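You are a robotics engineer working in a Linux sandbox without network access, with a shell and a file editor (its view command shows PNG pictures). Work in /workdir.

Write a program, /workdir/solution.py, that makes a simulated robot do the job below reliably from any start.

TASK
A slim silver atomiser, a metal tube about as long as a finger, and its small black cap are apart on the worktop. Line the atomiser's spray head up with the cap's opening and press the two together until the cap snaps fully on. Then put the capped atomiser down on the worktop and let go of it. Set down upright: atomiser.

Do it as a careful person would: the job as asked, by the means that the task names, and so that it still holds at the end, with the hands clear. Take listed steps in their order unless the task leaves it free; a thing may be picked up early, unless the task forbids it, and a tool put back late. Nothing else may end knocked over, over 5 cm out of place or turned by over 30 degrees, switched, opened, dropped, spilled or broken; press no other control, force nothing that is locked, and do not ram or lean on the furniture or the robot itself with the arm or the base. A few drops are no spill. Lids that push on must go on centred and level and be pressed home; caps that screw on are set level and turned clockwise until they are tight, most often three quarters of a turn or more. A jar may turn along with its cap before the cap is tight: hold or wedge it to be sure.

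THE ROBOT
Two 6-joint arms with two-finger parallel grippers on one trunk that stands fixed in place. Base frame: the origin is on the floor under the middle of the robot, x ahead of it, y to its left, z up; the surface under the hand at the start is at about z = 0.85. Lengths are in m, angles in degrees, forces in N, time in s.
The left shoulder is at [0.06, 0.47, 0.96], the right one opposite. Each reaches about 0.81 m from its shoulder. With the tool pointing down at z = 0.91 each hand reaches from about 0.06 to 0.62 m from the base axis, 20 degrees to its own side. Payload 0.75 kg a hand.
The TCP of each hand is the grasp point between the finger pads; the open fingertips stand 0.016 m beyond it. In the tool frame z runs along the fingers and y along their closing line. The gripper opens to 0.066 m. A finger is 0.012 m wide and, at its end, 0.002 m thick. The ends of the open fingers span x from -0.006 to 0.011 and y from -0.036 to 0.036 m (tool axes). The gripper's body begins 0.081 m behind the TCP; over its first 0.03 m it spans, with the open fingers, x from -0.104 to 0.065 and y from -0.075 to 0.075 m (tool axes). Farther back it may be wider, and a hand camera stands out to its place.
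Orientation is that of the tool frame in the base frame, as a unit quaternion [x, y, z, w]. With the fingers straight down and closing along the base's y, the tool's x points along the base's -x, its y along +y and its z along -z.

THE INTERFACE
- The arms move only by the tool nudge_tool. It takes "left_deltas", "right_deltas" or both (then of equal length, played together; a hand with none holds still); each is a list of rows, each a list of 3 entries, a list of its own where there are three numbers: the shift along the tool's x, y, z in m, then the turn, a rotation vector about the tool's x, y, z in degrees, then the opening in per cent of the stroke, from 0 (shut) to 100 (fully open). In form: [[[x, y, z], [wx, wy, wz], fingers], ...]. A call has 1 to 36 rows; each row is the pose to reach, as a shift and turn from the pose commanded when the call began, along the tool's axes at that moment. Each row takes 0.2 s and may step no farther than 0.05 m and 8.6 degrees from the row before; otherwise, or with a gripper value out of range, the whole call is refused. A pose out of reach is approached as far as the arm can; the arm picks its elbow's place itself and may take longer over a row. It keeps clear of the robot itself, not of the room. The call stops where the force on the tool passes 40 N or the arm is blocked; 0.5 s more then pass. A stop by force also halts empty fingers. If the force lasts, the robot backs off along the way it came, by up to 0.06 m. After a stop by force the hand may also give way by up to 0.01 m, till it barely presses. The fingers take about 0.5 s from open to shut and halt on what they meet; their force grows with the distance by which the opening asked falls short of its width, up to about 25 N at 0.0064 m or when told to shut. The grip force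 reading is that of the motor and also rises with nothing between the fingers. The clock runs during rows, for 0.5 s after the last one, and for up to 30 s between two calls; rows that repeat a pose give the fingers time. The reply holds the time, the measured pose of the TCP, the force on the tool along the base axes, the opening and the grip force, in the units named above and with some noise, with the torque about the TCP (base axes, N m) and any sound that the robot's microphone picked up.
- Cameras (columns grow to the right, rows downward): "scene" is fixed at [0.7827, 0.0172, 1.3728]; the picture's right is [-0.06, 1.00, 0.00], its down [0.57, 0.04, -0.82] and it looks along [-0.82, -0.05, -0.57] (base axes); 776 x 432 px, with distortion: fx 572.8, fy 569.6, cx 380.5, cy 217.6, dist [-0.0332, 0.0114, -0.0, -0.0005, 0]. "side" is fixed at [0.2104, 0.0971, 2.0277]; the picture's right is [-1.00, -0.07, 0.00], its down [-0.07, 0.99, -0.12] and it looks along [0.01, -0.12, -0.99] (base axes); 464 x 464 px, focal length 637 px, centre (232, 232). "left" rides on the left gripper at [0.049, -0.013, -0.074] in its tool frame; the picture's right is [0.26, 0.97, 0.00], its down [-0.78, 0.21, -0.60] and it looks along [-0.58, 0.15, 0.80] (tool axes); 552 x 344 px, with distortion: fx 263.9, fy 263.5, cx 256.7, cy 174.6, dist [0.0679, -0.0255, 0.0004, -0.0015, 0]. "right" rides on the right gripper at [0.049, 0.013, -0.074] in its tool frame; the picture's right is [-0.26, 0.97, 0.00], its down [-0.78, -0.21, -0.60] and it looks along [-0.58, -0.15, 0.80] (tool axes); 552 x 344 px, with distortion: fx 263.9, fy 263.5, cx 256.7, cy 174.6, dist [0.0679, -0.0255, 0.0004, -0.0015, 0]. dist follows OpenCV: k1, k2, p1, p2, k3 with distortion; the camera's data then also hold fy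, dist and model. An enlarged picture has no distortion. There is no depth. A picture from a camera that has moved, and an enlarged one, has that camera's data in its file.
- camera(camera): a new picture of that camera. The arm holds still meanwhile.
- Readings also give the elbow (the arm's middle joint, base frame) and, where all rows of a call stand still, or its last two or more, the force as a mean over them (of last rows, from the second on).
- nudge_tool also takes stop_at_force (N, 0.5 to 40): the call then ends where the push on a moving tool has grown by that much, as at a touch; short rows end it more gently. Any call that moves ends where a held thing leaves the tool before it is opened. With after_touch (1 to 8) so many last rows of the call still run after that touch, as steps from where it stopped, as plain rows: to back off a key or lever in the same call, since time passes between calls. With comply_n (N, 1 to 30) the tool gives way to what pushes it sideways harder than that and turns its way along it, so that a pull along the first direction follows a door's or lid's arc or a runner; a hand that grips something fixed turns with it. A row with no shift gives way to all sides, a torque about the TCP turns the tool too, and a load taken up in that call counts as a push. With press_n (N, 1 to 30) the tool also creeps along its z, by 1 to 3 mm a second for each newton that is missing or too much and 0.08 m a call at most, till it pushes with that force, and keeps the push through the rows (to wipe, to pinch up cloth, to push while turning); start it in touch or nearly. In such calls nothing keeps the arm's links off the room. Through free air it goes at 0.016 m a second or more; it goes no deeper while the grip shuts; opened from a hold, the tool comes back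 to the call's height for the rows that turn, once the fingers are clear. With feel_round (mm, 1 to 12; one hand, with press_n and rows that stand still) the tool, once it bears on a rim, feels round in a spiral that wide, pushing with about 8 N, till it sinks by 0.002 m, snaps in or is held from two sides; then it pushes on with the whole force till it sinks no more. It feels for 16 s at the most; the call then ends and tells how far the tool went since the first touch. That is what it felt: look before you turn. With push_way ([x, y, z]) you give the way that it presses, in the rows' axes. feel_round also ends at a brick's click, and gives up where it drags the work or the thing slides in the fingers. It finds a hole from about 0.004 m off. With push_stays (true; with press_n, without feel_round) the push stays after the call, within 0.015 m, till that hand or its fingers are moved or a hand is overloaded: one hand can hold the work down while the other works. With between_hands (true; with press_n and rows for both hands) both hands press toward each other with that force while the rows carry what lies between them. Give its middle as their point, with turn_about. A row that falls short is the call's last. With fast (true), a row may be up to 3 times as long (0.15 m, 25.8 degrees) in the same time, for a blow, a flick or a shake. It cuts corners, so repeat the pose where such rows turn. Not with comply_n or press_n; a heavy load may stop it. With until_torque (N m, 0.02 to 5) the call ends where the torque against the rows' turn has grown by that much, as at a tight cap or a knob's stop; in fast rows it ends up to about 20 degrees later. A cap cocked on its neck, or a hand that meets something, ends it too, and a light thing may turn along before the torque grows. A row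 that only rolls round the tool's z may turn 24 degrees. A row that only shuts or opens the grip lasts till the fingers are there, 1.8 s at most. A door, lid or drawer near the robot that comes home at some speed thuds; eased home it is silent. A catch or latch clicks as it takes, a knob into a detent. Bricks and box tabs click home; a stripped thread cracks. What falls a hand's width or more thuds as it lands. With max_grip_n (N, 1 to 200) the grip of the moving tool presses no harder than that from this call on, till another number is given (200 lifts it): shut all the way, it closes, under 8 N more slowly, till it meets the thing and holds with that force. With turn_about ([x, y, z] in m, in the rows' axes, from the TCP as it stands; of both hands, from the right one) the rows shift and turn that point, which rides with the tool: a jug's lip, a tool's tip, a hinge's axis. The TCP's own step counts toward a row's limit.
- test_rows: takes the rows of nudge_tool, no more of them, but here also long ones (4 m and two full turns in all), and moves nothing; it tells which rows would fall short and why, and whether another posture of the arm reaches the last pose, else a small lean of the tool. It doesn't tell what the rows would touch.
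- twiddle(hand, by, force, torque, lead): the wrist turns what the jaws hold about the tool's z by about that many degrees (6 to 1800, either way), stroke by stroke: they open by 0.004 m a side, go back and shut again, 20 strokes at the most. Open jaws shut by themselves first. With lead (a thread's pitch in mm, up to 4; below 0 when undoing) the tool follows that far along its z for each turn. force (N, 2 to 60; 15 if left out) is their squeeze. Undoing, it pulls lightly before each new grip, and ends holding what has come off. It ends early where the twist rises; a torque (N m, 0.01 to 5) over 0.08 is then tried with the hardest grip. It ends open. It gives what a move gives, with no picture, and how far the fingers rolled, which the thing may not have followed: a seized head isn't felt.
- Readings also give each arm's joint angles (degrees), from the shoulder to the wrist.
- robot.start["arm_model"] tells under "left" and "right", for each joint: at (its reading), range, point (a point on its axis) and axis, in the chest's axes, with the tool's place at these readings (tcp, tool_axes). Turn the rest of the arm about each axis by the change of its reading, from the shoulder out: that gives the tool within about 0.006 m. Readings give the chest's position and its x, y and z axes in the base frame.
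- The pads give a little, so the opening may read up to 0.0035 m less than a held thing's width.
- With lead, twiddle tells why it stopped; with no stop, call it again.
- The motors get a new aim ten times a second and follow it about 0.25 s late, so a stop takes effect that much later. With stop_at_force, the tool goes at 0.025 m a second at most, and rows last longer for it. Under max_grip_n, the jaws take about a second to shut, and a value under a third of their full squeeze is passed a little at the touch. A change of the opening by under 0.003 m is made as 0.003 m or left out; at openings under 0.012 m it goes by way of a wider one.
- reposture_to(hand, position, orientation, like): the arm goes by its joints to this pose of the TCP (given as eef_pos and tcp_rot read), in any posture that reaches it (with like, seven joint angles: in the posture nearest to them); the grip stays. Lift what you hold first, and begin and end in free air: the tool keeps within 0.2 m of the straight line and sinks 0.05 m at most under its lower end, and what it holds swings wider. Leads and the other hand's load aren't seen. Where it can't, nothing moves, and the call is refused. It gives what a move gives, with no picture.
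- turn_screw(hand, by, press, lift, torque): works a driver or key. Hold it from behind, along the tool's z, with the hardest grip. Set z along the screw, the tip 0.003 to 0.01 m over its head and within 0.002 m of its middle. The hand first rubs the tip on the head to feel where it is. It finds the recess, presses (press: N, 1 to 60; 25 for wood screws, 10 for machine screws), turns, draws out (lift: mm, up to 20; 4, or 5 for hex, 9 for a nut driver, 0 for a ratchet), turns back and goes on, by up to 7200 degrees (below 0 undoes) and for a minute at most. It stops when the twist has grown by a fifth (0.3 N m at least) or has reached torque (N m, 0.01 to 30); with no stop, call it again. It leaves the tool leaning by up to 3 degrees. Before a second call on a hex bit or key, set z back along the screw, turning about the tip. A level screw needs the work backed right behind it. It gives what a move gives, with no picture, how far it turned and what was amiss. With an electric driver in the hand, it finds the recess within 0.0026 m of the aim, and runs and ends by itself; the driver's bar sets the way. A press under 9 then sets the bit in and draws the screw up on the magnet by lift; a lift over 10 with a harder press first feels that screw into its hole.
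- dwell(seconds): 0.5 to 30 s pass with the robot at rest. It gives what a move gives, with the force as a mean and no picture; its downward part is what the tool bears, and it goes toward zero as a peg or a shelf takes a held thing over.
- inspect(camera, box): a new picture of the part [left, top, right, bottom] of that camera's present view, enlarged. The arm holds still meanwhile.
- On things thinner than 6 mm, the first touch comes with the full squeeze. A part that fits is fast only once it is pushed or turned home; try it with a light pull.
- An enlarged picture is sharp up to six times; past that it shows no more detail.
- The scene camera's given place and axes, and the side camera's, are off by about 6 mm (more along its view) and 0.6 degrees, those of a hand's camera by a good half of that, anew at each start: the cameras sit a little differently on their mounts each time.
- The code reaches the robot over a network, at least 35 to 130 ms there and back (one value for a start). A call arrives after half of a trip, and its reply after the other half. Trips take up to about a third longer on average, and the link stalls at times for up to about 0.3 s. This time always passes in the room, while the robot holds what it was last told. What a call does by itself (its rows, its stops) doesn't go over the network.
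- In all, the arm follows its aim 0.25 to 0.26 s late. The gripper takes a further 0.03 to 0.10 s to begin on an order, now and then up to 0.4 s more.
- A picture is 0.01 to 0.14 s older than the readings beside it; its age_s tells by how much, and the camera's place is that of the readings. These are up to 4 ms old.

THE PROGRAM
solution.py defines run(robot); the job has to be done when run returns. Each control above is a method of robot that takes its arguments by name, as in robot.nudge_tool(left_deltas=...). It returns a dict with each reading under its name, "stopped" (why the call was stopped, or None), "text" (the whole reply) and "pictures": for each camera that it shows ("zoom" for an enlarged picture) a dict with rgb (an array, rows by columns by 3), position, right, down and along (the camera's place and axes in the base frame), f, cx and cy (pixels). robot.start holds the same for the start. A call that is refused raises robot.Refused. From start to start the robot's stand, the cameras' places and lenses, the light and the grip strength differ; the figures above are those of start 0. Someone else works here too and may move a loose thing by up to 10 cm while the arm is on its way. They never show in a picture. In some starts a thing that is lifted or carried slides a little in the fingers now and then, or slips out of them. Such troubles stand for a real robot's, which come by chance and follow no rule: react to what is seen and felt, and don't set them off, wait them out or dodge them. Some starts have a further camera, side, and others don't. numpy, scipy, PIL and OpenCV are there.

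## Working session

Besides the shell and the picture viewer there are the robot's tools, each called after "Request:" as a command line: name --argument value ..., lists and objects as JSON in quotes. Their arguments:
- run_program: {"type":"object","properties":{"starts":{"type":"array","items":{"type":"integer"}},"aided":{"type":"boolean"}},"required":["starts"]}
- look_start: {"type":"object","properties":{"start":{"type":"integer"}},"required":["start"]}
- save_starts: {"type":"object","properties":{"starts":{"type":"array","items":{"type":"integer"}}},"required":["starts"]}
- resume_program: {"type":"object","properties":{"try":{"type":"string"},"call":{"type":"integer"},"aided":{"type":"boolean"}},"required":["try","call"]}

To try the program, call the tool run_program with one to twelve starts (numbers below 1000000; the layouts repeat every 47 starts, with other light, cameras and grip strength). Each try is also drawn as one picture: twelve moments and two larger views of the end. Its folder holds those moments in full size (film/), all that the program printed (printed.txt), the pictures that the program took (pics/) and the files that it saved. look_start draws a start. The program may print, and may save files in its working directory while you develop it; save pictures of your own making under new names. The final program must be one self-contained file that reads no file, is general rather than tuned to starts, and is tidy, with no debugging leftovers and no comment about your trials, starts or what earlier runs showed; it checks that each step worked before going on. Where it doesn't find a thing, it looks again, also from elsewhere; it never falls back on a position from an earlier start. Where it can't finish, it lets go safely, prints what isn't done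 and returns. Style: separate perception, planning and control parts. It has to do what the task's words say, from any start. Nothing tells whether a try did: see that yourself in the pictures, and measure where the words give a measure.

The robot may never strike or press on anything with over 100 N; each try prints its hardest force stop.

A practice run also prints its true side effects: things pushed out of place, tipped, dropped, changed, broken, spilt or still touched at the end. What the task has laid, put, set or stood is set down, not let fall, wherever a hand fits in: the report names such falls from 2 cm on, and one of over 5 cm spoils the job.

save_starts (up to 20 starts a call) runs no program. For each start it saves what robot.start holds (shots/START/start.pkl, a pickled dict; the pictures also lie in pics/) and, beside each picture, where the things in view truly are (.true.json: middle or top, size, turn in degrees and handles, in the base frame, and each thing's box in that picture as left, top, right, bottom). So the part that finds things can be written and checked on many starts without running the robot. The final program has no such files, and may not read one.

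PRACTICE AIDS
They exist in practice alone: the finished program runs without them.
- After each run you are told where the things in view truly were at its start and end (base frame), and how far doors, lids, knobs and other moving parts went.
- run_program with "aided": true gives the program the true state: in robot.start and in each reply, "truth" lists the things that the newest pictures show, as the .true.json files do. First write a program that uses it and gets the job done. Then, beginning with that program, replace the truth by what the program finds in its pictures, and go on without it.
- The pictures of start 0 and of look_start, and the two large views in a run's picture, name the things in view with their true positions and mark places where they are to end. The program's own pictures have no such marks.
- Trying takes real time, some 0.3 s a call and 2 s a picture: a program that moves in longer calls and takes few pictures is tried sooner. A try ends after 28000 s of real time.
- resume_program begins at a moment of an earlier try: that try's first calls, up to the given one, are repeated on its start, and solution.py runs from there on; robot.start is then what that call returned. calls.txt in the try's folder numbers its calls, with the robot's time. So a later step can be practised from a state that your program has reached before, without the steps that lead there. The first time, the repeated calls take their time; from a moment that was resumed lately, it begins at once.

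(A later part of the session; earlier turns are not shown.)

View /workdir/m0.png

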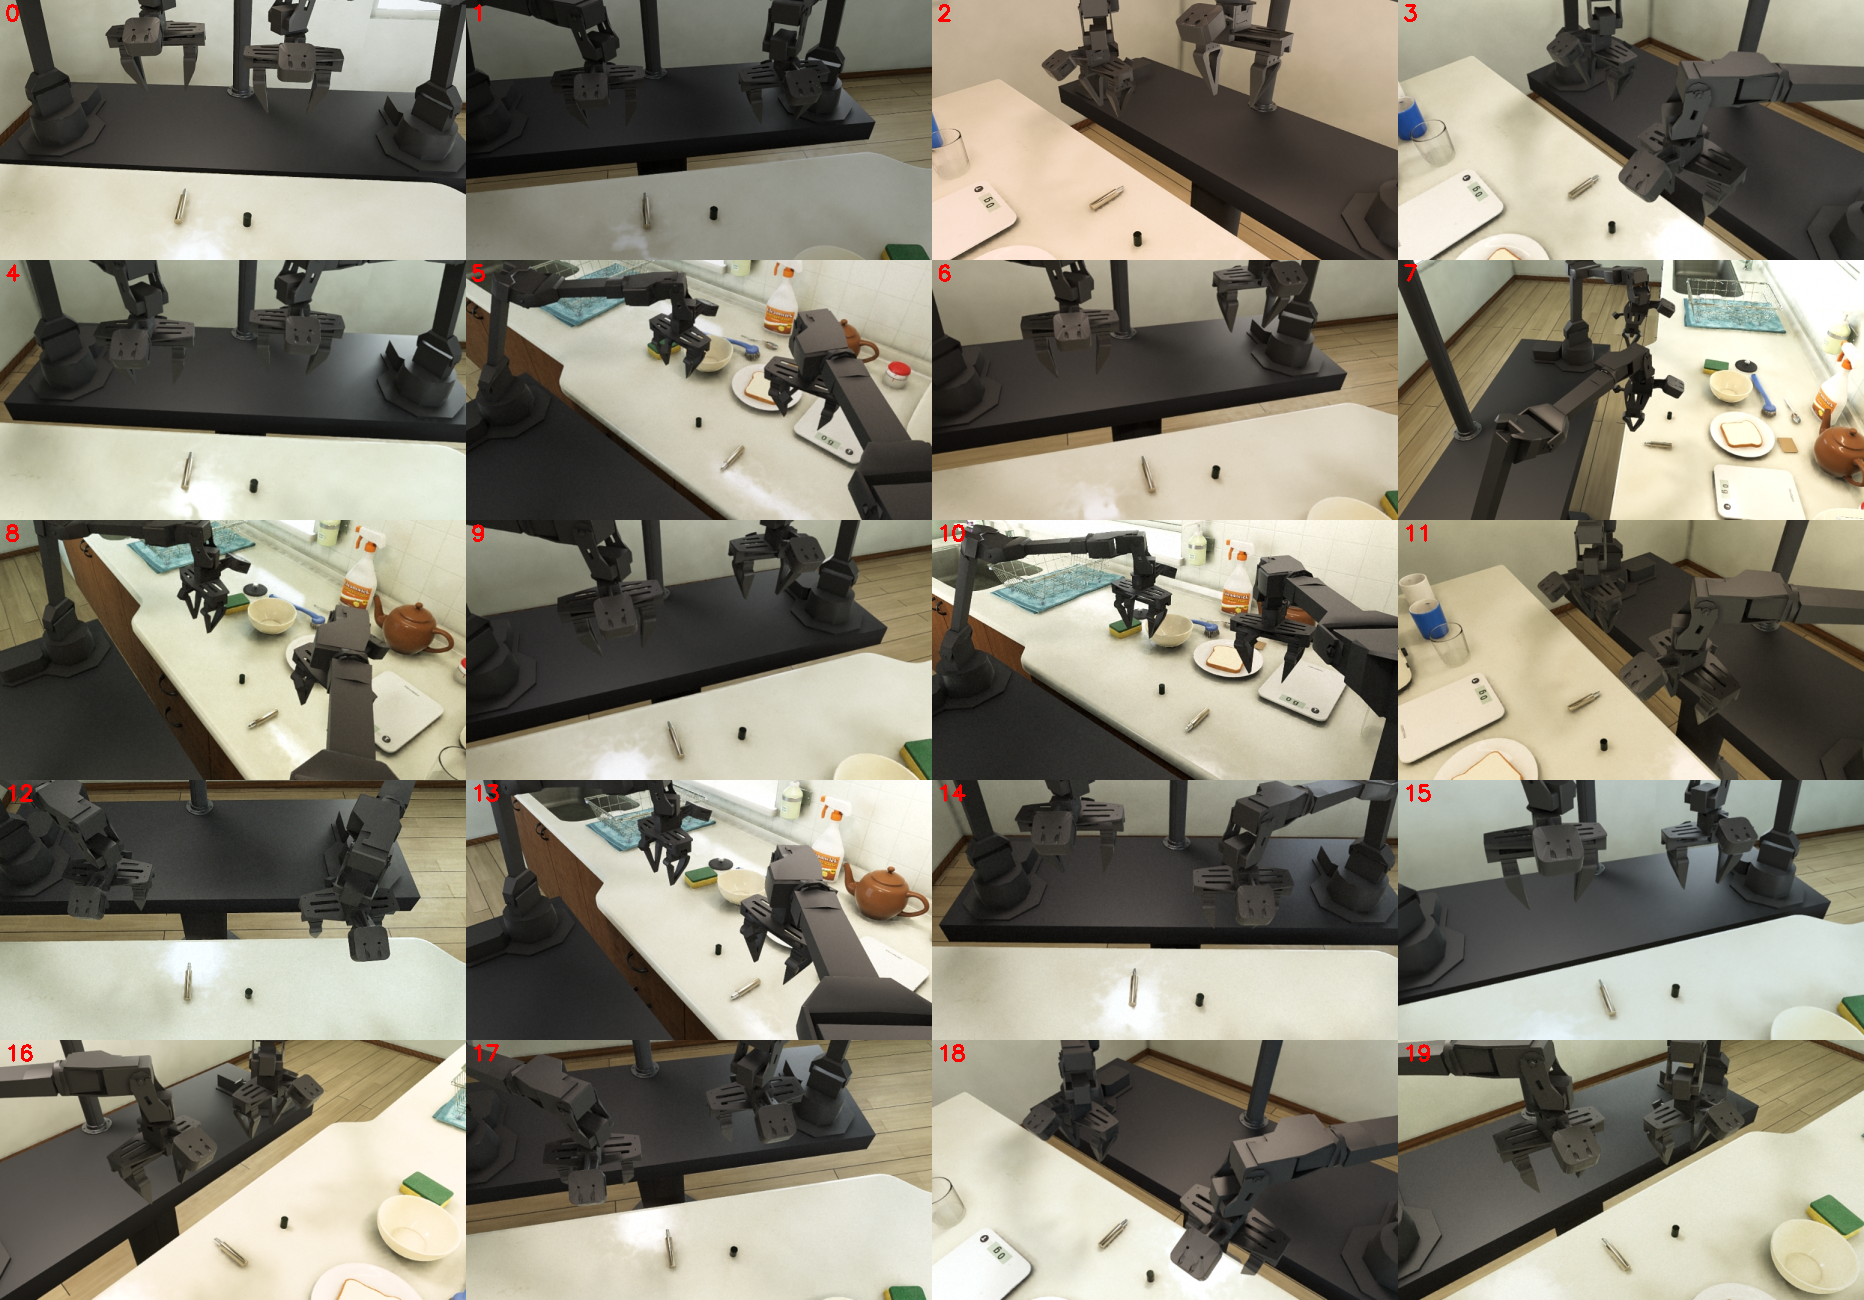

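```bash
cd /workdir; cat > lib0.py <<'E'
import numpy as np, cv2, pickle, time
from scipy.spatial.transform import Rotation as Rot
np.set_printoptions(precision=4,suppress=True,linewidth=200)
def pose(r,h): return np.array(r[h+'_eef_pos']),Rot.from_quat(r[h+'_tcp_rot'])
def rows_to(p0,R0,p1,R1,g,step=0.03,astep=7,hold=0):
    d=R0.inv().apply(p1-p0); w=np.degrees((R0.inv()*R1).as_rotvec())
    n=int(max(1,np.ceil(np.linalg.norm(d)/step),np.ceil(np.linalg.norm(w)/astep)))
    return [[list(d*k/n),list(w*k/n),g] for k in list(range(1,n+1))+[n]*hold]
DOWN=Rot.from_quat([0,1,0,0])
def proj(pic,P):
    d=np.atleast_2d(P)-pic['position']
    x=d@pic['right']/(d@pic['along']);y=d@pic['down']/(d@pic['along'])
    k=pic.get('dist',np.zeros(5));r2=x*x+y*y;s=1+k[0]*r2+k[1]*r2**2
    return np.c_[pic['f']*x*s+pic['cx'],pic.get('fy',pic['f'])*y*s+pic['cy']]
E
cat lib0.py > solution.py; cat >> solution.py <<'E'
def run(robot):
    r=robot.start
    T={t['name']:t for t in r['truth']} if isinstance(r['truth'],list) else r['truth']
    print(r['truth'])
    A=np.array([0.317,-0.1,0.858]);C=np.array([0.35,0.03,0.862])
    for P,w in ((A,45),(C,25)):
        u,v=proj(r['pictures']['scene'],P)[0]
        z=robot.inspect(camera='scene',box=[int(u-w),int(v-w),int(u+w),int(v+w)])
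        print({k:(v if k!='rgb' else v.shape) for k,v in z['pictures']['zoom'].items()})
        print(z['text'])
    pl,Rl=pose(r,'left');pr,Rr=pose(r,'right')
    l=rows_to(pl,Rl,C+[0,0.03,0.06],DOWN,100)
    r=robot.nudge_tool(left_deltas=l)
    print(r['text']); print(r.keys(), r['pictures'].keys())
    r=robot.camera(camera='left')
    u,v=proj(r['pictures']['left'],C)[0]
    z=robot.inspect(camera='left',box=[int(u-50),int(v-50),int(u+50),int(v+50)])
    print({k:(v if k!='rgb' else v.shape) for k,v in z['pictures']['zoom'].items()})
    r=robot.nudge_tool(left_deltas=[[[0,0.04*k,-0.02*k],[0,0,0],100] for k in range(1,4)])
    r=robot.nudge_tool(right_deltas=rows_to(pr,Rr,A+[0,0,0.05],DOWN,100))
    print(r['text'])
    r=robot.camera(camera='right')
    u,v=proj(r['pictures']['right'],A)[0]
    z=robot.inspect(camera='right',box=[int(u-110),max(0,int(v-110)),int(u+110),int(v+110)])
    print(r['truth'])
    r=robot.camera(camera='scene')
E
```

```text
(no output)
```

Request:
run_program --starts '[0]' --aided true

```text
start 0: the program ran to its end; ended at 5 s after 10 calls; force stops 0; side effects: none; picture: runs/004_start0/film.png
truly, at the start (base frame, m): atomiser middle [0.317, -0.1, 0.858], turned -90.0 degrees; worktop top [0.58, -0.22, 0.85], turned -90.0 degrees; atomiser cap middle [0.35, 0.03, 0.862], turned -90.0 degrees; cereal bowl middle [0.56, 0.17, 0.884], turned -90.0 degrees; kitchen scale tare button middle [0.504, -0.305, 0.869], slid to -0.0 (shut 0.0, open 0.002); slice of bread middle [0.579, -0.03, 0.863]; side plate middle [0.58, -0.03, 0.86], turned -90.0 degrees; sponge middle [0.53, 0.33, 0.866]; kitchen scale middle [0.59, -0.25, 0.859], turned -90.0 degrees
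truly, at the end (base frame, m): atomiser middle [0.315, -0.09, 0.858], turned -90.0 degrees; worktop top [0.58, -0.22, 0.85], turned -90.0 degrees; atomiser cap middle [0.35, 0.03, 0.862], turned -90.0 degrees; cereal bowl middle [0.56, 0.17, 0.884], turned -90.0 degrees; sponge middle [0.53, 0.33, 0.866]; slice of bread middle [0.579, -0.03, 0.863]; side plate middle [0.58, -0.03, 0.86], turned -90.0 degrees; kitchen scale tare button middle [0.504, -0.305, 0.869], slid to -0.0 (shut 0.0, open 0.002); top right drawer middle [0.442, -0.218, 0.689], slid to 0.0 (shut 0.0, open 0.4); kitchen scale middle [0.59, -0.25, 0.859], turned -90.0 degrees; dish brush middle [0.685, 0.19, 0.87], turned -87.0 degrees; sink plug middle [0.66, 0.38, 0.863], turned -90.0 degrees; tumbler middle [0.515, -0.44, 0.896], turned -90.0 degrees; tea bag middle [0.722, -0.05, 0.854], turned -84.0 degrees
truly, parts that move: kitchen scale tare button slides from 0 (shut) to 2 (open) mm: -0 at the start, -0 to -0 on the way, -0 at the end; top right drawer slides from 0 (shut) to 400 (open) mm: 0 at the start, 0 to 0 on the way, 0 at the end
3]
right_wrist_torque: [-0.22, 0.23, -0.06]
right_gripper_width: 0.066
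right_grip_force: 0.1
right_joint angles: [55.4, 21.9, 0.0, 87.6, 0.0, 69.9, 55.3]
right_elbow: [0.155, -0.3322, 1.216]
right joints allow a turn about the tool's z of: [120.0, -230.0]
chest position: [-0.0001, 0.0001, 0.9602]
chest axes: [[1.0, 0.0, 0.0], [0.0, 1.0, 0.0], [0.0, 0.0, 1.0]]
[{'name': 'atomiser', 'centre': [0.317, -0.1, 0.858], 'size': [0.016, 0.016, 0.086], 'yaw': -90.0, 'tilt': 90, 'foot_top_z': [0.85, 0.866]}, {'name': 'worktop', 'top': [0.58, -0.22, 0.85], 'size': [1.28, 0.66], 'yaw': -90.0}, {'name': 'atomiser cap', 'centre': [0.35, 0.03, 0.862], 'size': [0.016, 0.016, 0.025], 'yaw': -90.0, 'tilt': 0, 'foot_top_z': [0.85, 0.875]}, {'name': 'cereal bowl', 'centre': [0.56, 0.17, 0.884], 'size': [0.15, 0.148, 0.068], 'yaw': -90.0, 'tilt': 0, 'foot_top_z': [0.85, 0.918]}, {'name': 'sponge', 'centre': [0.53, 0.33, 0.866], 'corners': [[0.579, 0.352, 0.853], [0.491, 0.367, 0.853], [0.481, 0.308, 0.867], [0.569, 0.293, 0.879]], 'top_z': 0.882}, {'name': 'slice of bread', 'centre': [0.579, -0.03, 0.863], 'corners': [[0.634, -0.07, 0.86], [0.617, 0.026, 0.863], [0.518, 0.001, 0.867], [0.539, -0.086, 0.859]], 'top_z': 0.869}, {'name': 'side plate', 'centre': [0.58, -0.03, 0.86], 'size': [0.2, 0.197, 0.02], 'yaw': -90.0, 'tilt': 0, 'foot_top_z': [0.85, 0.87]}, {'name': 'kitchen scale tare button', 'centre': [0.504, -0.305, 0.869], 'handles': [[0.504, -0.305, 0.871]], 'moves': 'slides', 'axis': [0.0, 0.0, -1.0], 'now': -0.0, 'shut_open': [0.0, 0.002]}, {'name': 'top right drawer', 'centre': [0.442, -0.218, 0.689], 'handles': [[0.194, -0.218, 0.74]], 'moves': 'slides', 'axis': [-1.0, 0.0, 0.0], 'now': 0.0, 'shut_open': [0.0, 0.4]}, {'name': 'kitchen scale', 'centre': [0.59, -0.25, 0.859], 'size': [0.17, 0.22, 0.018], 'yaw': -90.0, 'tilt': 0, 'foot_top_z': [0.85, 0.868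]}, {'name': 'dish brush', 'centre': [0.685, 0.19, 0.87], 'size': [0.25, 0.05, 0.039], 'yaw': -87.0, 'tilt': 0, 'foot_top_z': [0.85, 0.889], 'handles': [[0.681, 0.255, 0.863]]}, {'name': 'sink plug', 'centre': [0.66, 0.38, 0.863], 'size': [0.09, 0.09, 0.027], 'yaw': -90.0, 'tilt': 0, 'foot_top_z': [0.85, 0.877], 'handles': [[0.66, 0.38, 0.872]]}, {'name': 'tumbler', 'centre': [0.515, -0.44, 0.896], 'size': [0.08, 0.078, 0.092], 'yaw': -90.0, 'tilt': 0, 'foot_top_z': [0.85, 0.942]}, {'name': 'tea bag', 'centre': [0.722, -0.05, 0.854], 'size': [0.06, 0.048, 0.008], 'yaw': -84.0, 'tilt': 0, 'foot_top_z': [0.85, 0.858]}]
```

```bash
cd /workdir; ls -R runs/004_start0; cut -c1-700 runs/004_start0/printed.txt; cat runs/004_start0/calls.txt | cut -c1-300
```

```text
runs/004_start0:
calls.txt
film
film.png
pics
printed.txt
solution.py

runs/004_start0/film:
00_0s.png
01_0s.png
02_5s.png
03_5s.png
04_5s.png
05_5s.png
06_5s.png
07_5s.png
08_5s.png
09_5s.png
10_5s.png
11_5s.png

runs/004_start0/pics:
000_left.json
000_left.png
000_right.json
000_right.png
000_scene.json
000_scene.png
000_side.json
000_side.png
001_zoom.json
001_zoom.png
002_zoom.json
002_zoom.png
004_left.json
004_left.png
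005_zoom.json
005_zoom.png
009_right.json
009_right.png
010_zoom.json
010_zoom.png
011_scene.json
011_scene.png
[{'name': 'atomiser', 'centre': [0.317, -0.1, 0.858], 'size': [0.016, 0.016, 0.086], 'yaw': -90.0, 'tilt': 90, 'foot_top_z': [0.85, 0.866]}, {'name': 'worktop', 'top': [0.58, -0.22, 0.85], 'size': [1.28, 0.66], 'yaw': -90.0}, {'name': 'atomiser cap', 'centre': [0.35, 0.03, 0.862], 'size': [0.016, 0.016, 0.025], 'yaw': -90.0, 'tilt': 0, 'foot_top_z': [0.85, 0.875]}, {'name': 'cereal bowl', 'centre': [0.56, 0.17, 0.884], 'size': [0.15, 0.148, 0.068], 'yaw': -90.0, 'tilt': 0, 'foot_top_z': [0.85, 0.918]}, {'name': 'kitchen scale tare button', 'centre': [0.504, -0.305, 0.869], 'handles': [[0.504, -0.305, 0.871]], 'moves': 'slides', 'axis': [0.0, 0.0, -1.0], 'now': -0.0, 'shut_open': [0.0, 0.002]
{'position': array([0.7827, 0.0172, 1.3728]), 'right': array([-0.0617,  0.9981,  0.    ]), 'down': array([ 0.5719,  0.0354, -0.8196]), 'along': array([-0.818 , -0.0506, -0.573 ]), 'f': 2740.5, 'cx': 745.4, 'cy': -387.1, 'age_s': 0.045, 'rgb': (436, 776, 3)}
4.78 times; it has an f, cx and cy of its own
{'position': array([0.7827, 0.0172, 1.3728]), 'right': array([-0.0617,  0.9981,  0.    ]), 'down': array([ 0.5719,  0.0354, -0.8196]), 'along': array([-0.818 , -0.0506, -0.573 ]), 'f': 4925.8, 'cx': 90.1, 'cy': -1086.4, 'age_s': 0.048, 'rgb': (436, 776, 3)}
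8.60 times; it has an f, cx and cy of its own
t: 1.9
left_eef_pos: [0.3484, 0.0608, 0.9278]
left_tcp_rot: [0.001, 1.0, -0.003, 0.003]
left_ft_force: [-4.9, 4.8, 2.2]
left_wrist_torque: [0.41, 0.17, 0.05]
left_gripper_width: 0.066
left_grip_force: 0.1
left_joint angles: [54.8, 30.9, 0.0, 70.6, 0.0, 78.2, 54.7]
left_elbow: [0.178, 0.302, 1.1869]
right_eef_pos: [0.2624, -0.1236, 1.0952]
right_tcp_rot: [-0.001, 1.0, -0.005, -0.003]
right_ft_force: [1.5, 2.6, 2.6]
right_wrist_torque: [-0.21, 0.01, -0.03]
right_gripper_width: 0.066
right_grip_force: 0.0
right_joint angles: [59.7, 9.3, 0.0, 71.4, 0.0, 100.0, 59.6]
right_elbow: [0.1141, -0.3772, 1.246]
left joints allow a turn about the tool's z of: [230.0, -120.0]
chest position: [-0.0001, 0.0001, 0.9602]
chest axes: [[1.0, 0.0, 0.0], [0.0, 1.0, 0.0], [0.0, 0.0, 1.0]]
dict_keys(['stopped', 'text', 't', 'left_eef_pos', 'left_tcp_rot', 'left_ft_force', 'left_wrist_torque', 'left_gripper_width', 'left_grip_force', 'left_joint angles', 'left_elbow', 'right_eef_pos', 'right_tcp_rot', 'right_ft_force', 'right_wrist_torque', 'right_gripper_width', 'right_grip_force', 'right_joint angles', 'right_elbow', "left joints allow a turn about the tool's z of", 'chest position', 'chest axes', 'truth', 'pictures']) dict_keys([])
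{'position': array([0.2999, 0.0491, 1.0017]), 'right': array([-0.2541,  0.9671, -0.009 ]), 'down': array([0.7727, 0.2086, 0.5996]), 'along': array([ 0.5818,  0.1454, -0.8002]), 'f': 930.3, 'cx': 479.7, 'cy': 501.8, 'age_s': 0.03, 'rgb': (347, 552, 3)}
t: 5.1
left_eef_pos: [0.3513, 0.1778, 0.9755]
left_tcp_rot: [0.0, 1.0, 0.002, -0.005]
left_ft_force: [9.0, -10.2, -0.1]
left_wrist_torque: [-0.23, -0.37, 0.02]
left_gripper_width: 0.066
left_grip_force: 0.1
left_joint angles: [45.0, 12.2, 0.0, 90.3, 0.3, 78.0, 44.9]
left_elbow: [0.146, 0.384, 1.2409]
right_eef_pos: [0.3167, -0.0978, 0.9162]
right_tcp_rot: [-0.001, 1.0, 0.004, 0.004]
right_ft_force: [1.1, 2.9, 5.3]
right_wrist_torque: [-0.22, 0.23, -0.06]
right_gripper_width: 0.066
right_grip_force: 0.1
right_joint angles: [55.4, 21.9, 0.0, 87.6, 0.0, 69.9, 55.3]
right_elbow: [0.155, -0.3322, 1.216]
right joints allow a turn about the tool's z of: [120.0, -230.0]
chest position: [-0.0001, 0.0001, 0.9602]
chest axes: [[1.0, 0.0, 0.0], [0.0, 1.0, 0.0], [0.0, 0.0, 1.0]]
[{'name': 'atomiser', 'centre': [0.317, -0.1, 0.858], 'size': [0.016, 0.016, 0.086], 'yaw': -90.0, 'tilt': 90, 'foot_top_z': [0.85, 0.866]}, {'name': 'worktop', 'top': [0.58, -0.22, 0.85], 'size': [1.28, 0.66], 'yaw': -90.0}, {'name': 'atomiser cap', 'centre': [0.35, 0.03, 0.862], 'size': [0.016, 0.016, 0.025], 'yaw': -90.0, 'tilt': 0, 'foot_top_z': [0.85, 0.875]}, {'name': 'cereal bowl', 'centre': [0.56, 0.17, 0.884], 'size': [0.15, 0.148, 0.068], 'yaw': -90.0, 'tilt': 0, 'foot_top_z': [0.85, 0.918]}, {'name': 'sponge', 'centre': [0.53, 0.33, 0.866], 'corners': [[0.579, 0.352, 0.853], [0.491, 0.367, 0.853], [0.481, 0.308, 0.867], [0.569, 0.293, 0.879]], 'top_z': 0.882}, {'name': 'slice of b
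1 0.1 s inspect
2 0.1 s inspect
3 1.9 s nudge_tool
4 1.9 s camera
5 2.0 s inspect
6 3.2 s nudge_tool
7 5.1 s nudge_tool
8 5.2 s camera
9 5.2 s inspect
10 5.3 s camera
```

View /workdir/runs/004_start0/film.png

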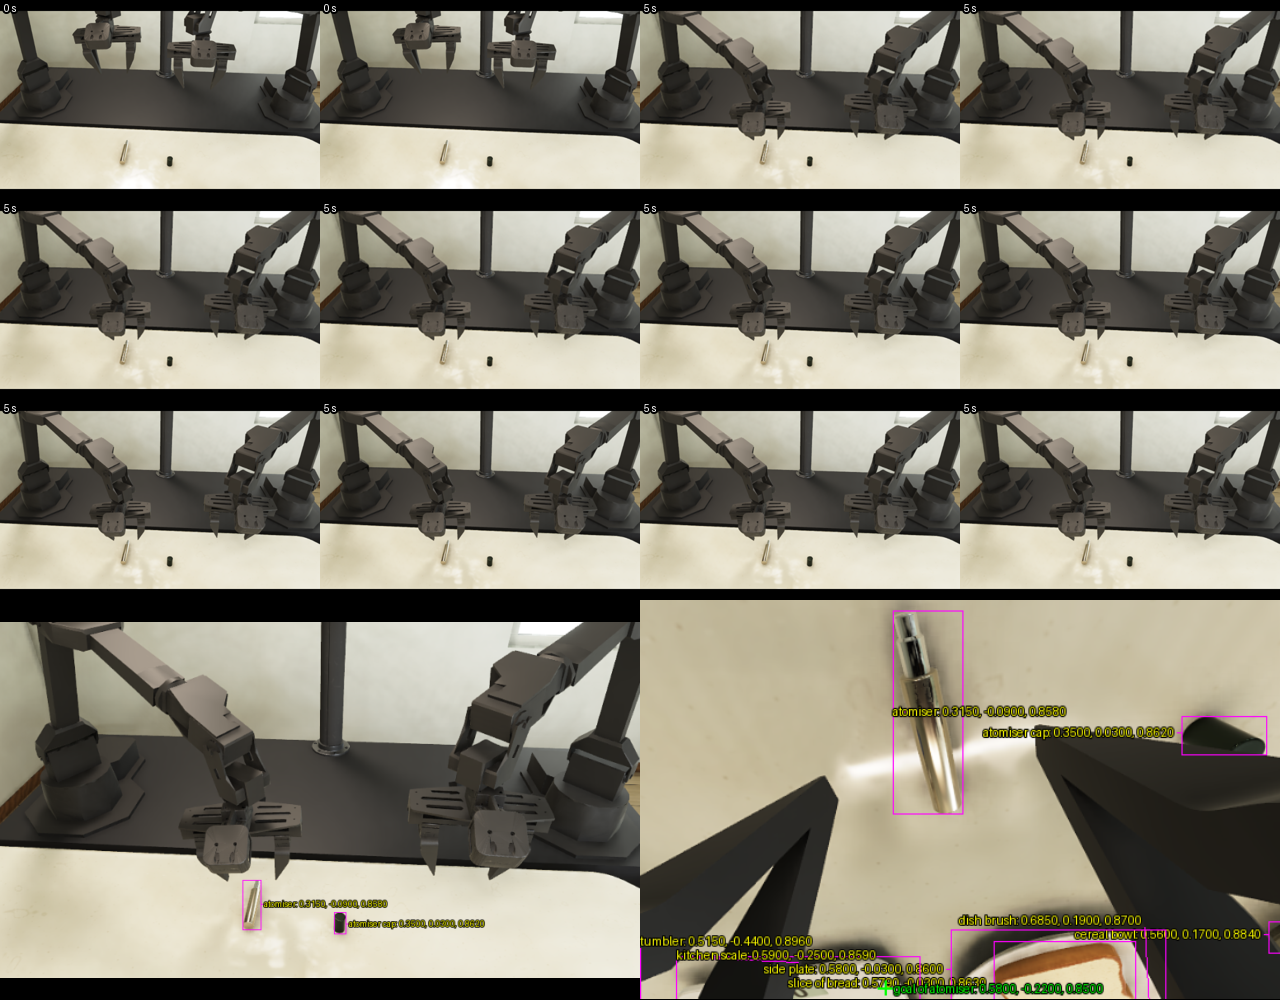

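```bash
cd /workdir; cat > mont.py <<'E'
import sys,cv2,numpy as np,os
out=sys.argv[1];cols=int(sys.argv[2]);w=int(sys.argv[3]);fs=sys.argv[4:]
ims=[]
for f in fs:
    im=cv2.imread(f)
    if im is None: continue
    h=int(w*0.625);s=min(w/im.shape[1],h/im.shape[0])
    im=cv2.resize(im,None,fx=s,fy=s,interpolation=cv2.INTER_AREA if s<1 else cv2.INTER_CUBIC)
    c=np.zeros((h,w,3),np.uint8);c[:min(h,im.shape[0]),:min(w,im.shape[1])]=im[:h,:w]
    p=f.split('/');lab=(p[-3][:14]+' ' if len(p)>2 else '')+p[-1][:-4]
    cv2.putText(c,lab,(4,16),0,0.5,(0,0,255),1,cv2.LINE_AA)
    ims.append(c)
while len(ims)%cols: ims.append(np.zeros_like(ims[0]))
cv2.imwrite(out,np.vstack([np.hstack(ims[i:i+cols]) for i in range(0,len(ims),cols)]))
E
P=runs/004_start0/pics; python3 mont.py m.png 2 776 $P/001_zoom.png $P/002_zoom.png $P/004_left.png $P/005_zoom.png $P/009_right.png $P/010_zoom.png
```

```text
(no output)
```

View /workdir/m.png

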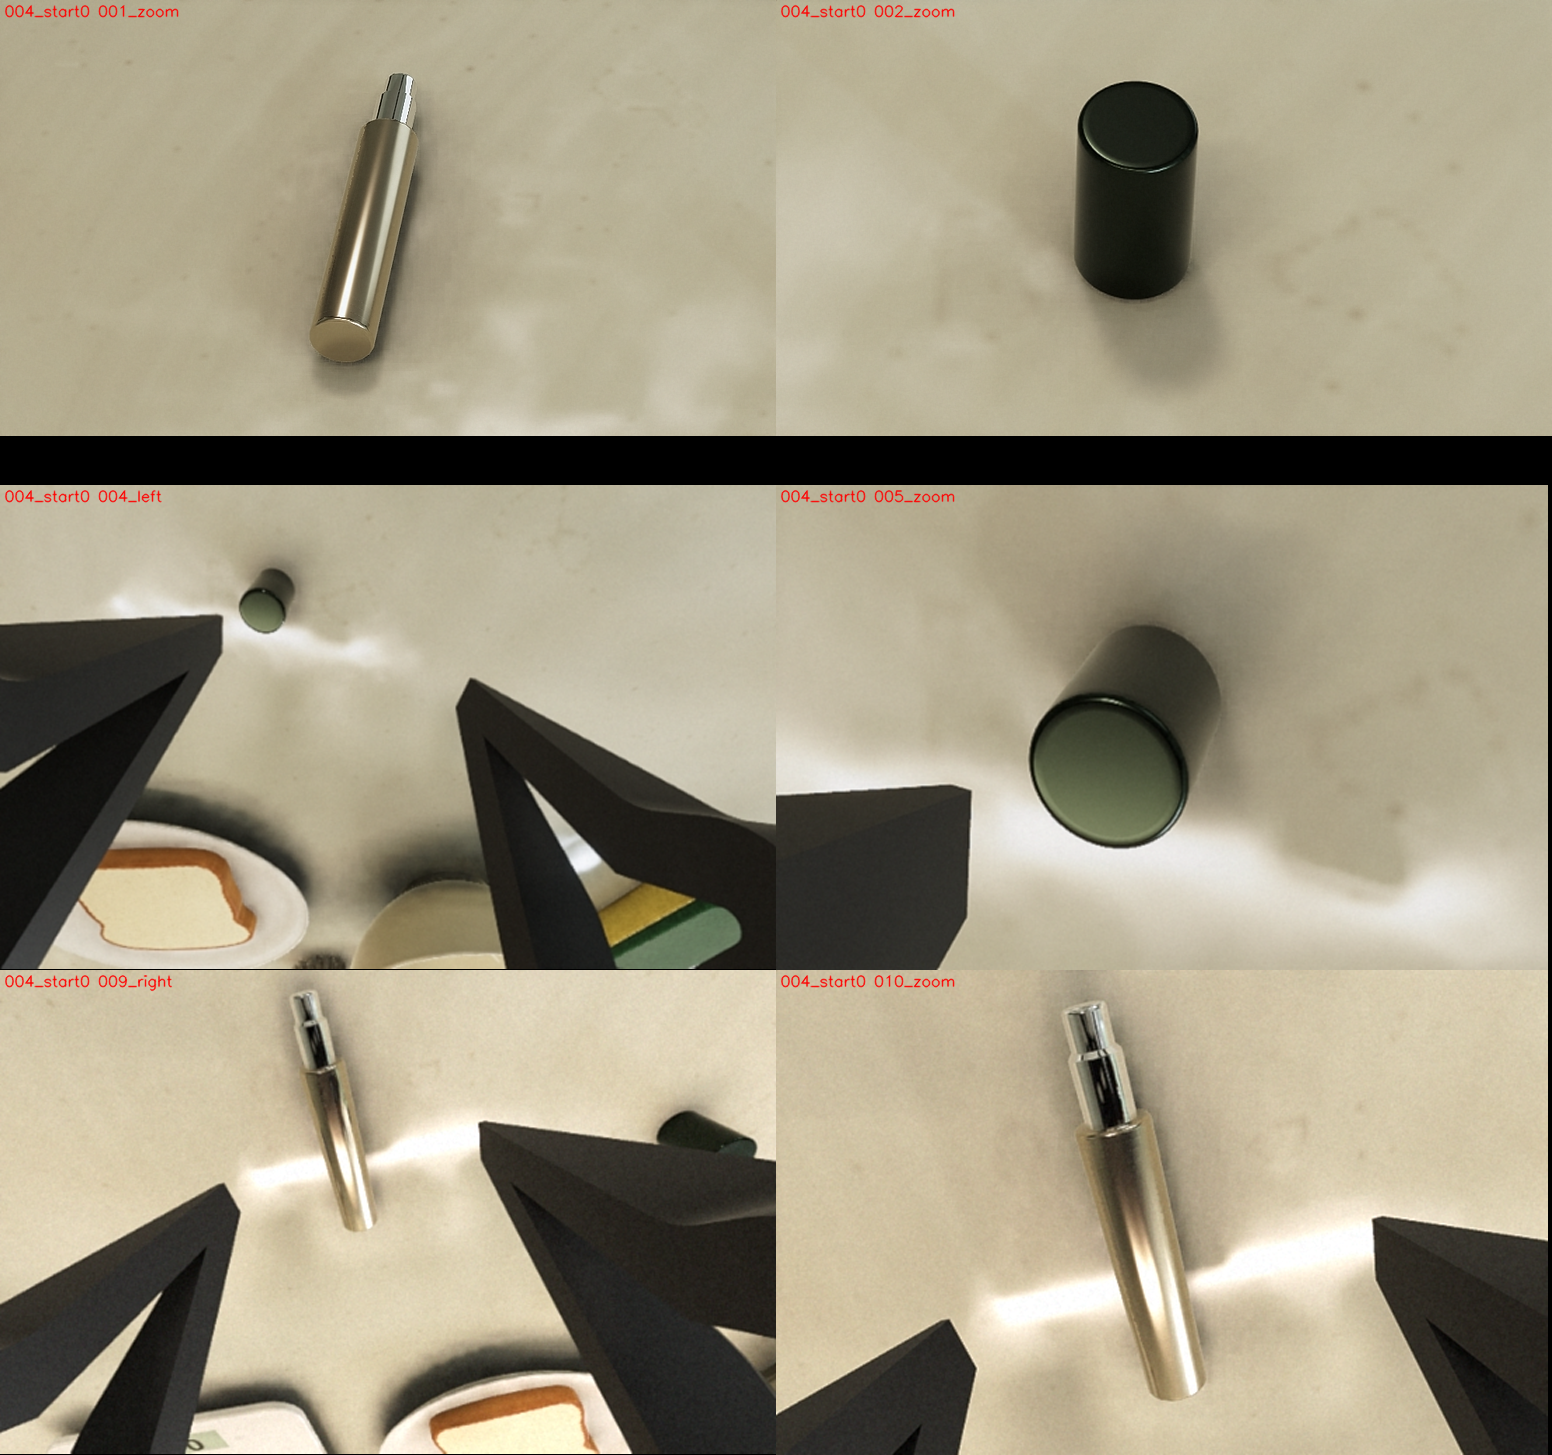

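```bash
cd /workdir; cat > e1.py <<'E'
from lib0 import *
import json,glob
for s in range(24):
    d=pickle.load(open(f'shots/{s}/start.pkl','rb'))
    out=f'{s:2d}'
    for c in ('left','right','scene'):
        pic=d['pictures'][c]
        out+=' | '+c[0]
        for t in json.load(open(f'shots/{s}/pics/000_{c}.true.json'))['things']:
            if 'box' in t and t['name'] in('atomiser cap','kitchen scale tare button','atomiser'):
                b=t['box'];u=np.array([b[0]+b[2],b[1]+b[3]])/2
                e=u-proj(pic,t['centre'])[0]
                out+=' %s(%d,%d):%5.1f %5.1f'%(t['name'][-3:],*u,*e)
    print(out)
for s in range(3):
    d=pickle.load(open(f'shots/{s}/start.pkl','rb'))
    for h in('left','right'):
        p,R=pose(d,h);pic=d['pictures'][h]
        print(R.inv().apply(pic['position']-p),R.inv().apply(pic['right']),R.inv().apply(pic['down']),R.inv().apply(pic['along']),pic['f'],pic['cx'],pic['cy'],pic['dist'],pic['rgb'].shape)
    print(d['arm_model']['right'])
    print({c:(d['pictures'][c]['rgb'].shape,d['pictures'][c]['f']) for c in d['pictures']})
E
python3 e1.py; python3 mont.py m.png 4 480 $(for s in 1 2 3 5 7 8 12 13 16 24; do echo shots/$s/pics/000_left.png shots/$s/pics/000_right.png; done)
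```

```text
 0 | l ser(39,36): -1.0   9.0 cap(180,100): -0.6   1.1 | r ser(278,91):-11.9   9.7 cap(392,100):-19.6  20.2 ton(168,233):-20.9   7.5 | s ser(301,343): -5.5  -0.8 cap(412,365): -3.4  -3.6
 1 | l | r ser(331,122): -1.7   1.2 ton(205,274):  0.3   3.9 | s ser(300,350): -1.9   2.6 cap(412,354): -2.7  -0.6
 2 | l ser(66,68):-15.0 -20.9 cap(179,122): -3.3 -14.4 | r ser(354,109):  5.6  -0.8 cap(512,96):  9.9 -12.8 ton(222,277): 10.0  11.8 | s ser(291,328): -2.0   1.6 cap(342,397): -0.1   0.0 ton(78,314):  0.1   0.7
 3 | l cap(60,33):-44.5 -14.1 | r ser(290,96): -7.4 -16.5 ton(186,226): -9.8 -18.9 | s ser(308,310): -1.2   0.3 cap(356,377):  1.4  -1.3 ton(114,295): -1.6  -0.7
 4 | l ser(63,75): 12.2 -10.4 cap(192,147):  8.5   1.2 | r ser(321,76): -3.4  -6.0 cap(460,79):-10.6  -1.8 ton(188,237):-11.1  -7.1 | s ser(311,350):-14.3   4.2 cap(422,375):-11.6   1.9
 5 | l ser(-29,-7):-14.7  62.9 cap(168,34):-14.5  -8.5 | r ton(219,163): -3.6 -29.6 | s ser(443,328):  3.3   3.0 cap(387,270):  2.4   2.9 ton(638,318):  4.0   4.6
 6 | l ser(34,65):-10.4 -12.7 | r ser(383,79): 11.4 -33.3 ton(243,247):  2.6  -6.1 | s ser(360,356):  3.4   3.8 cap(472,352):  0.5   2.5
 7 | l ser(71,75):-27.7 -12.3 cap(181,140):-19.6   4.0 | r ser(352,100):  5.6  -9.2 cap(514,96): 14.6 -12.6 ton(218,262):  6.9  -3.3 | s ser(433,306): -3.1  -0.8 cap(452,259): -3.2  -0.4 ton(548,410): -4.7  -1.2
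 8 | l ser(61,43): 27.1  12.4 cap(196,117): 12.6  11.4 | r ser(420,22):-17.2  35.4 ton(239,226): -2.4   6.1 | s ser(437,329): -3.5  -3.0 cap(403,264): -3.6  -1.3 ton(643,364): -7.6  -3.3
 9 | l ser(60,74): 11.8  -2.9 cap(173,141):  6.8  10.0 | r ser(325,87):-16.9   5.3 cap(451,86):-27.6   5.6 ton(209,242): -7.7   5.8 | s ser(350,365): -1.2  11.2 cap(459,355): -4.1   8.5
10 | l ser(6,-2): 22.8  70.3 cap(184,43):  3.2   2.3 | r ser(449,-8): 45.5  57.6 ton(230,194): 19.0  -9.0 | s ser(441,331):  1.7   0.8 cap(382,281):  0.9   1.0 ton(638,317):  3.0   1.3
11 | l ser(-26,43): 25.3  18.9 cap(122,101):  9.7   0.7 | r ser(328,121): -3.1  -0.0 cap(472,111): -6.4 -10.1 ton(208,275):  4.1   5.5 | s ser(310,301):  0.1  -1.8 cap(343,373):  0.2  -5.5 ton(128,267):  3.4  -3.8
12 | l cap(58,55): -3.5  -9.4 | r ser(403,85): -5.6 -24.0 cap(549,84):-15.3 -24.1 ton(260,265):  9.4  -0.5 | s ser(312,335):  1.0  -7.2 cap(414,354):  0.5  -9.6
13 | l ser(23,34):  7.0  -1.2 cap(162,93):  6.3 -10.3 | r ser(370,69):  5.3  -1.9 cap(536,79):  5.2  10.6 ton(218,255):  2.3   5.5 | s ser(464,346): -3.4   8.1 cap(420,281): -3.1   7.5
14 | l ser(7,31): -5.9  16.1 cap(181,100): -3.7  -1.3 | r ser(334,71):  3.5   2.5 cap(453,72):  2.0   5.9 ton(220,219):  0.9   4.7 | s ser(335,345): -4.4  -1.3 cap(446,365): -3.1  -3.0
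15 | l ser(17,32): -3.8   2.7 cap(173,92):  4.2 -10.4 | r ser(337,26): 12.1   5.5 cap(474,18): 13.1   0.3 ton(211,190):  6.1  -6.7 | s ser(349,361):  0.9   6.6 cap(462,350): -0.3   5.8
16 | l ser(21,74): -9.6 -22.5 cap(170,158): -5.2  -1.3 | r ser(346,115): -7.3  -7.5 ton(203,261):-15.2  -9.5 | s ser(385,353): 11.0  -3.0 cap(473,303):  9.8  -4.6
17 | l ser(68,78):-18.6 -17.3 cap(188,143):-12.0  -4.0 | r ser(400,67): 16.5 -40.8 cap(550,87): 10.4 -20.2 ton(244,262):  9.6  -2.3 | s ser(340,347): -0.9   5.1 cap(446,351):  0.1   3.4
18 | l cap(95,58): -1.0   4.5 | r ser(384,47):  3.2 -27.3 cap(544,56): -3.0 -16.5 ton(227,233):  0.3 -18.5 | s ser(301,322): -1.8   4.4 cap(363,392): -0.2   2.7 ton(87,330): -0.4   1.9
19 | l ser(11,30): -5.6  13.5 cap(187,97): -0.2  -5.4 | r ser(340,60):  4.2 -20.1 cap(491,52): 18.5 -26.7 ton(226,232): 13.1  -4.0 | s ser(363,356):  1.9  -2.2 cap(462,317):  1.5  -4.5
20 | l ser(18,88):  3.9 -11.7 cap(172,172):  9.9  10.5 | r ser(364,105):  6.4 -17.1 cap(513,138):  8.0  15.6 ton(222,273): -0.0   2.8 | s ser(307,315):  0.5   4.6 cap(366,392):  2.6   2.9 ton(97,317):  2.0   4.1
21 | l ser(-2,41): 20.4 -12.6 | r ser(379,71): 11.9 -37.7 cap(538,91): 16.3 -16.5 ton(233,262):  8.7  -3.4 | s ser(295,347): -5.8   5.1 cap(389,394): -3.2   2.2 ton(39,402): -5.3   4.3
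22 | l ser(53,52): 32.3  17.4 cap(203,126): 18.2  10.6 | r ser(323,103): -2.6  -5.2 ton(220,236):  1.3  -2.6 | s ser(474,341): -1.3   2.4 cap(427,281): -0.8   1.9
23 | l ser(-31,57): 28.9  37.1 | r ser(328,81):  6.3   6.6 cap(459,84):  5.1  10.7 ton(210,236):  5.7   7.2 | s ser(338,360): -2.9   3.3 cap(446,338): -4.6   0.9
[ 0.0483 -0.0122 -0.0744] [0.2571 0.9665 0.001 ] [-0.7757  0.207  -0.5961] [-0.5763  0.1524  0.8028] 263.9 256.7 174.6 [ 0.0679 -0.0255  0.0004 -0.0015  0.    ] (344, 552, 3)
[ 0.0479  0.0133 -0.074 ] [-0.2563  0.9666  0.0002] [-0.7749 -0.2053 -0.5977] [-0.5777 -0.1533  0.8017] 263.9 256.7 174.6 [ 0.0679 -0.0255  0.0004 -0.0015  0.    ] (344, 552, 3)
{'at': [59.73, 9.34, 0.0, 71.32, -0.02, 99.97, 59.58], 'range': [[-175.0, 175.0], [-104.0, 70.0], [0.0, 0.0], [2.0, 178.0], [-175.0, 175.0], [-105.0, 126.0], [-175.0, 175.0]], 'point': [[0.06, -0.47, -0.0481], [0.06, -0.47, 0.0], [0.06, -0.47, 0.0], [0.1142, -0.3772, 0.2863], [0.2137, -0.2067, 0.3188], [0.2634, -0.1215, 0.335], [0.2629, -0.1225, 0.2303]], 'axis': [[0.0, 0.0, 1.0], [-0.8636, 0.5041, 0.0], [0.0, 0.0, 0.0], [-0.8636, 0.5041, 0.0], [0.4974, 0.8522, 0.1622], [-0.8636, 0.5042, -0.0003], [-0.0053, -0.0097, -0.9999]], 'slides': [False, False, False, False, False, False, False], 'tcp': [0.2624, -0.1235, 0.1353], 'tool_axes': [[-1.0, -0.0016, 0.0045], [-0.0017, 1.0, -0.0097], [-0.0045, -0.0097, -0.9999]]}
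{'scene': ((432, 776, 3), 572.8), 'right': ((344, 552, 3), 263.9), 'left': ((344, 552, 3), 263.9), 'side': ((464, 464, 3), 637.4)}
[ 0.0488 -0.0122 -0.0741] [0.2557 0.9667 0.0001] [-0.7762  0.2054 -0.5961] [-0.5762  0.1524  0.803 ] 263.9 256.7 174.6 [ 0.0679 -0.0255  0.0004 -0.0015  0.    ] (344, 552, 3)
[ 0.0484  0.0131 -0.0739] [-0.2575  0.9663  0.0002] [-0.7754 -0.2065 -0.5968] [-0.5767 -0.1538  0.8024] 263.9 256.7 174.6 [ 0.0679 -0.0255  0.0004 -0.0015  0.    ] (344, 552, 3)
{'at': [52.74, 20.65, 0.0, 68.3, 0.04, 91.81, 52.59], 'range': [[-175.0, 175.0], [-104.0, 70.0], [0.0, 0.0], [2.0, 178.0], [-175.0, 175.0], [-105.0, 126.0], [-175.0, 175.0]], 'point': [[0.06, -0.47, -0.0481], [0.06, -0.47, 0.0], [0.06, -0.47, 0.0], [0.1578, -0.3414, 0.2597], [0.2789, -0.1823, 0.2634], [0.3394, -0.1027, 0.2652], [0.3385, -0.1038, 0.1604]], 'axis': [[0.0, 0.0, 1.0], [-0.7959, 0.6055, 0.0], [0.0, 0.0, 0.0], [-0.7959, 0.6055, 0.0], [0.6054, 0.7957, 0.0182], [-0.7959, 0.6055, 0.0008], [-0.0087, -0.0101, -0.9999]], 'slides': [False, False, False, False, False, False, False], 'tcp': [0.3378, -0.1047, 0.0654], 'tool_axes': [[-1.0, -0.0018, 0.0079], [-0.0018, 0.9999, -0.0101], [-0.0079, -0.0101, -0.9999]]}
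{'scene': ((432, 776, 3), 572.8), 'right': ((344, 552, 3), 263.9), 'left': ((344, 552, 3), 263.9), 'side': ((464, 464, 3), 637.4)}
[ 0.049  -0.0134 -0.0743] [ 0.2558  0.9668 -0.002 ] [-0.7749  0.2038 -0.5983] [-0.5779  0.1546  0.8013] 263.9 256.7 174.6 [ 0.0679 -0.0255  0.0004 -0.0015  0.    ] (344, 552, 3)
[ 0.0491  0.0124 -0.0746] [-0.2558  0.9667 -0.0009] [-0.7754 -0.2058 -0.5969] [-0.5773 -0.152   0.8023] 263.9 256.7 174.6 [ 0.0679 -0.0255  0.0004 -0.0015  0.    ] (344, 552, 3)
{'at': [54.4, 29.0, 0.0, 55.16, -0.03, 96.73, 54.23], 'range': [[-175.0, 175.0], [-104.0, 70.0], [0.0, 0.0], [2.0, 178.0], [-175.0, 175.0], [-105.0, 126.0], [-175.0, 175.0]], 'point': [[0.06, -0.47, -0.0481], [0.06, -0.47, 0.0], [0.06, -0.47, 0.0], [0.175, -0.3094, 0.2335], [0.2908, -0.1476, 0.2538], [0.3487, -0.0667, 0.264], [0.3478, -0.0681, 0.1593]], 'axis': [[0.0, 0.0, 1.0], [-0.8131, 0.5821, 0.0], [0.0, 0.0, 0.0], [-0.8131, 0.5821, 0.0], [0.5791, 0.8089, 0.1017], [-0.8131, 0.5821, -0.0004], [-0.0087, -0.0129, -0.9999]], 'slides': [False, False, False, False, False, False, False], 'tcp': [0.3471, -0.0693, 0.0643], 'tool_axes': [[-1.0, -0.0021, 0.0079], [-0.0022, 0.9999, -0.0129], [-0.0079, -0.0129, -0.9999]]}
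{'scene': ((432, 776, 3), 572.8), 'right': ((344, 552, 3), 263.9), 'left': ((344, 552, 3), 263.9), 'side': ((464, 464, 3), 637.4)}
```

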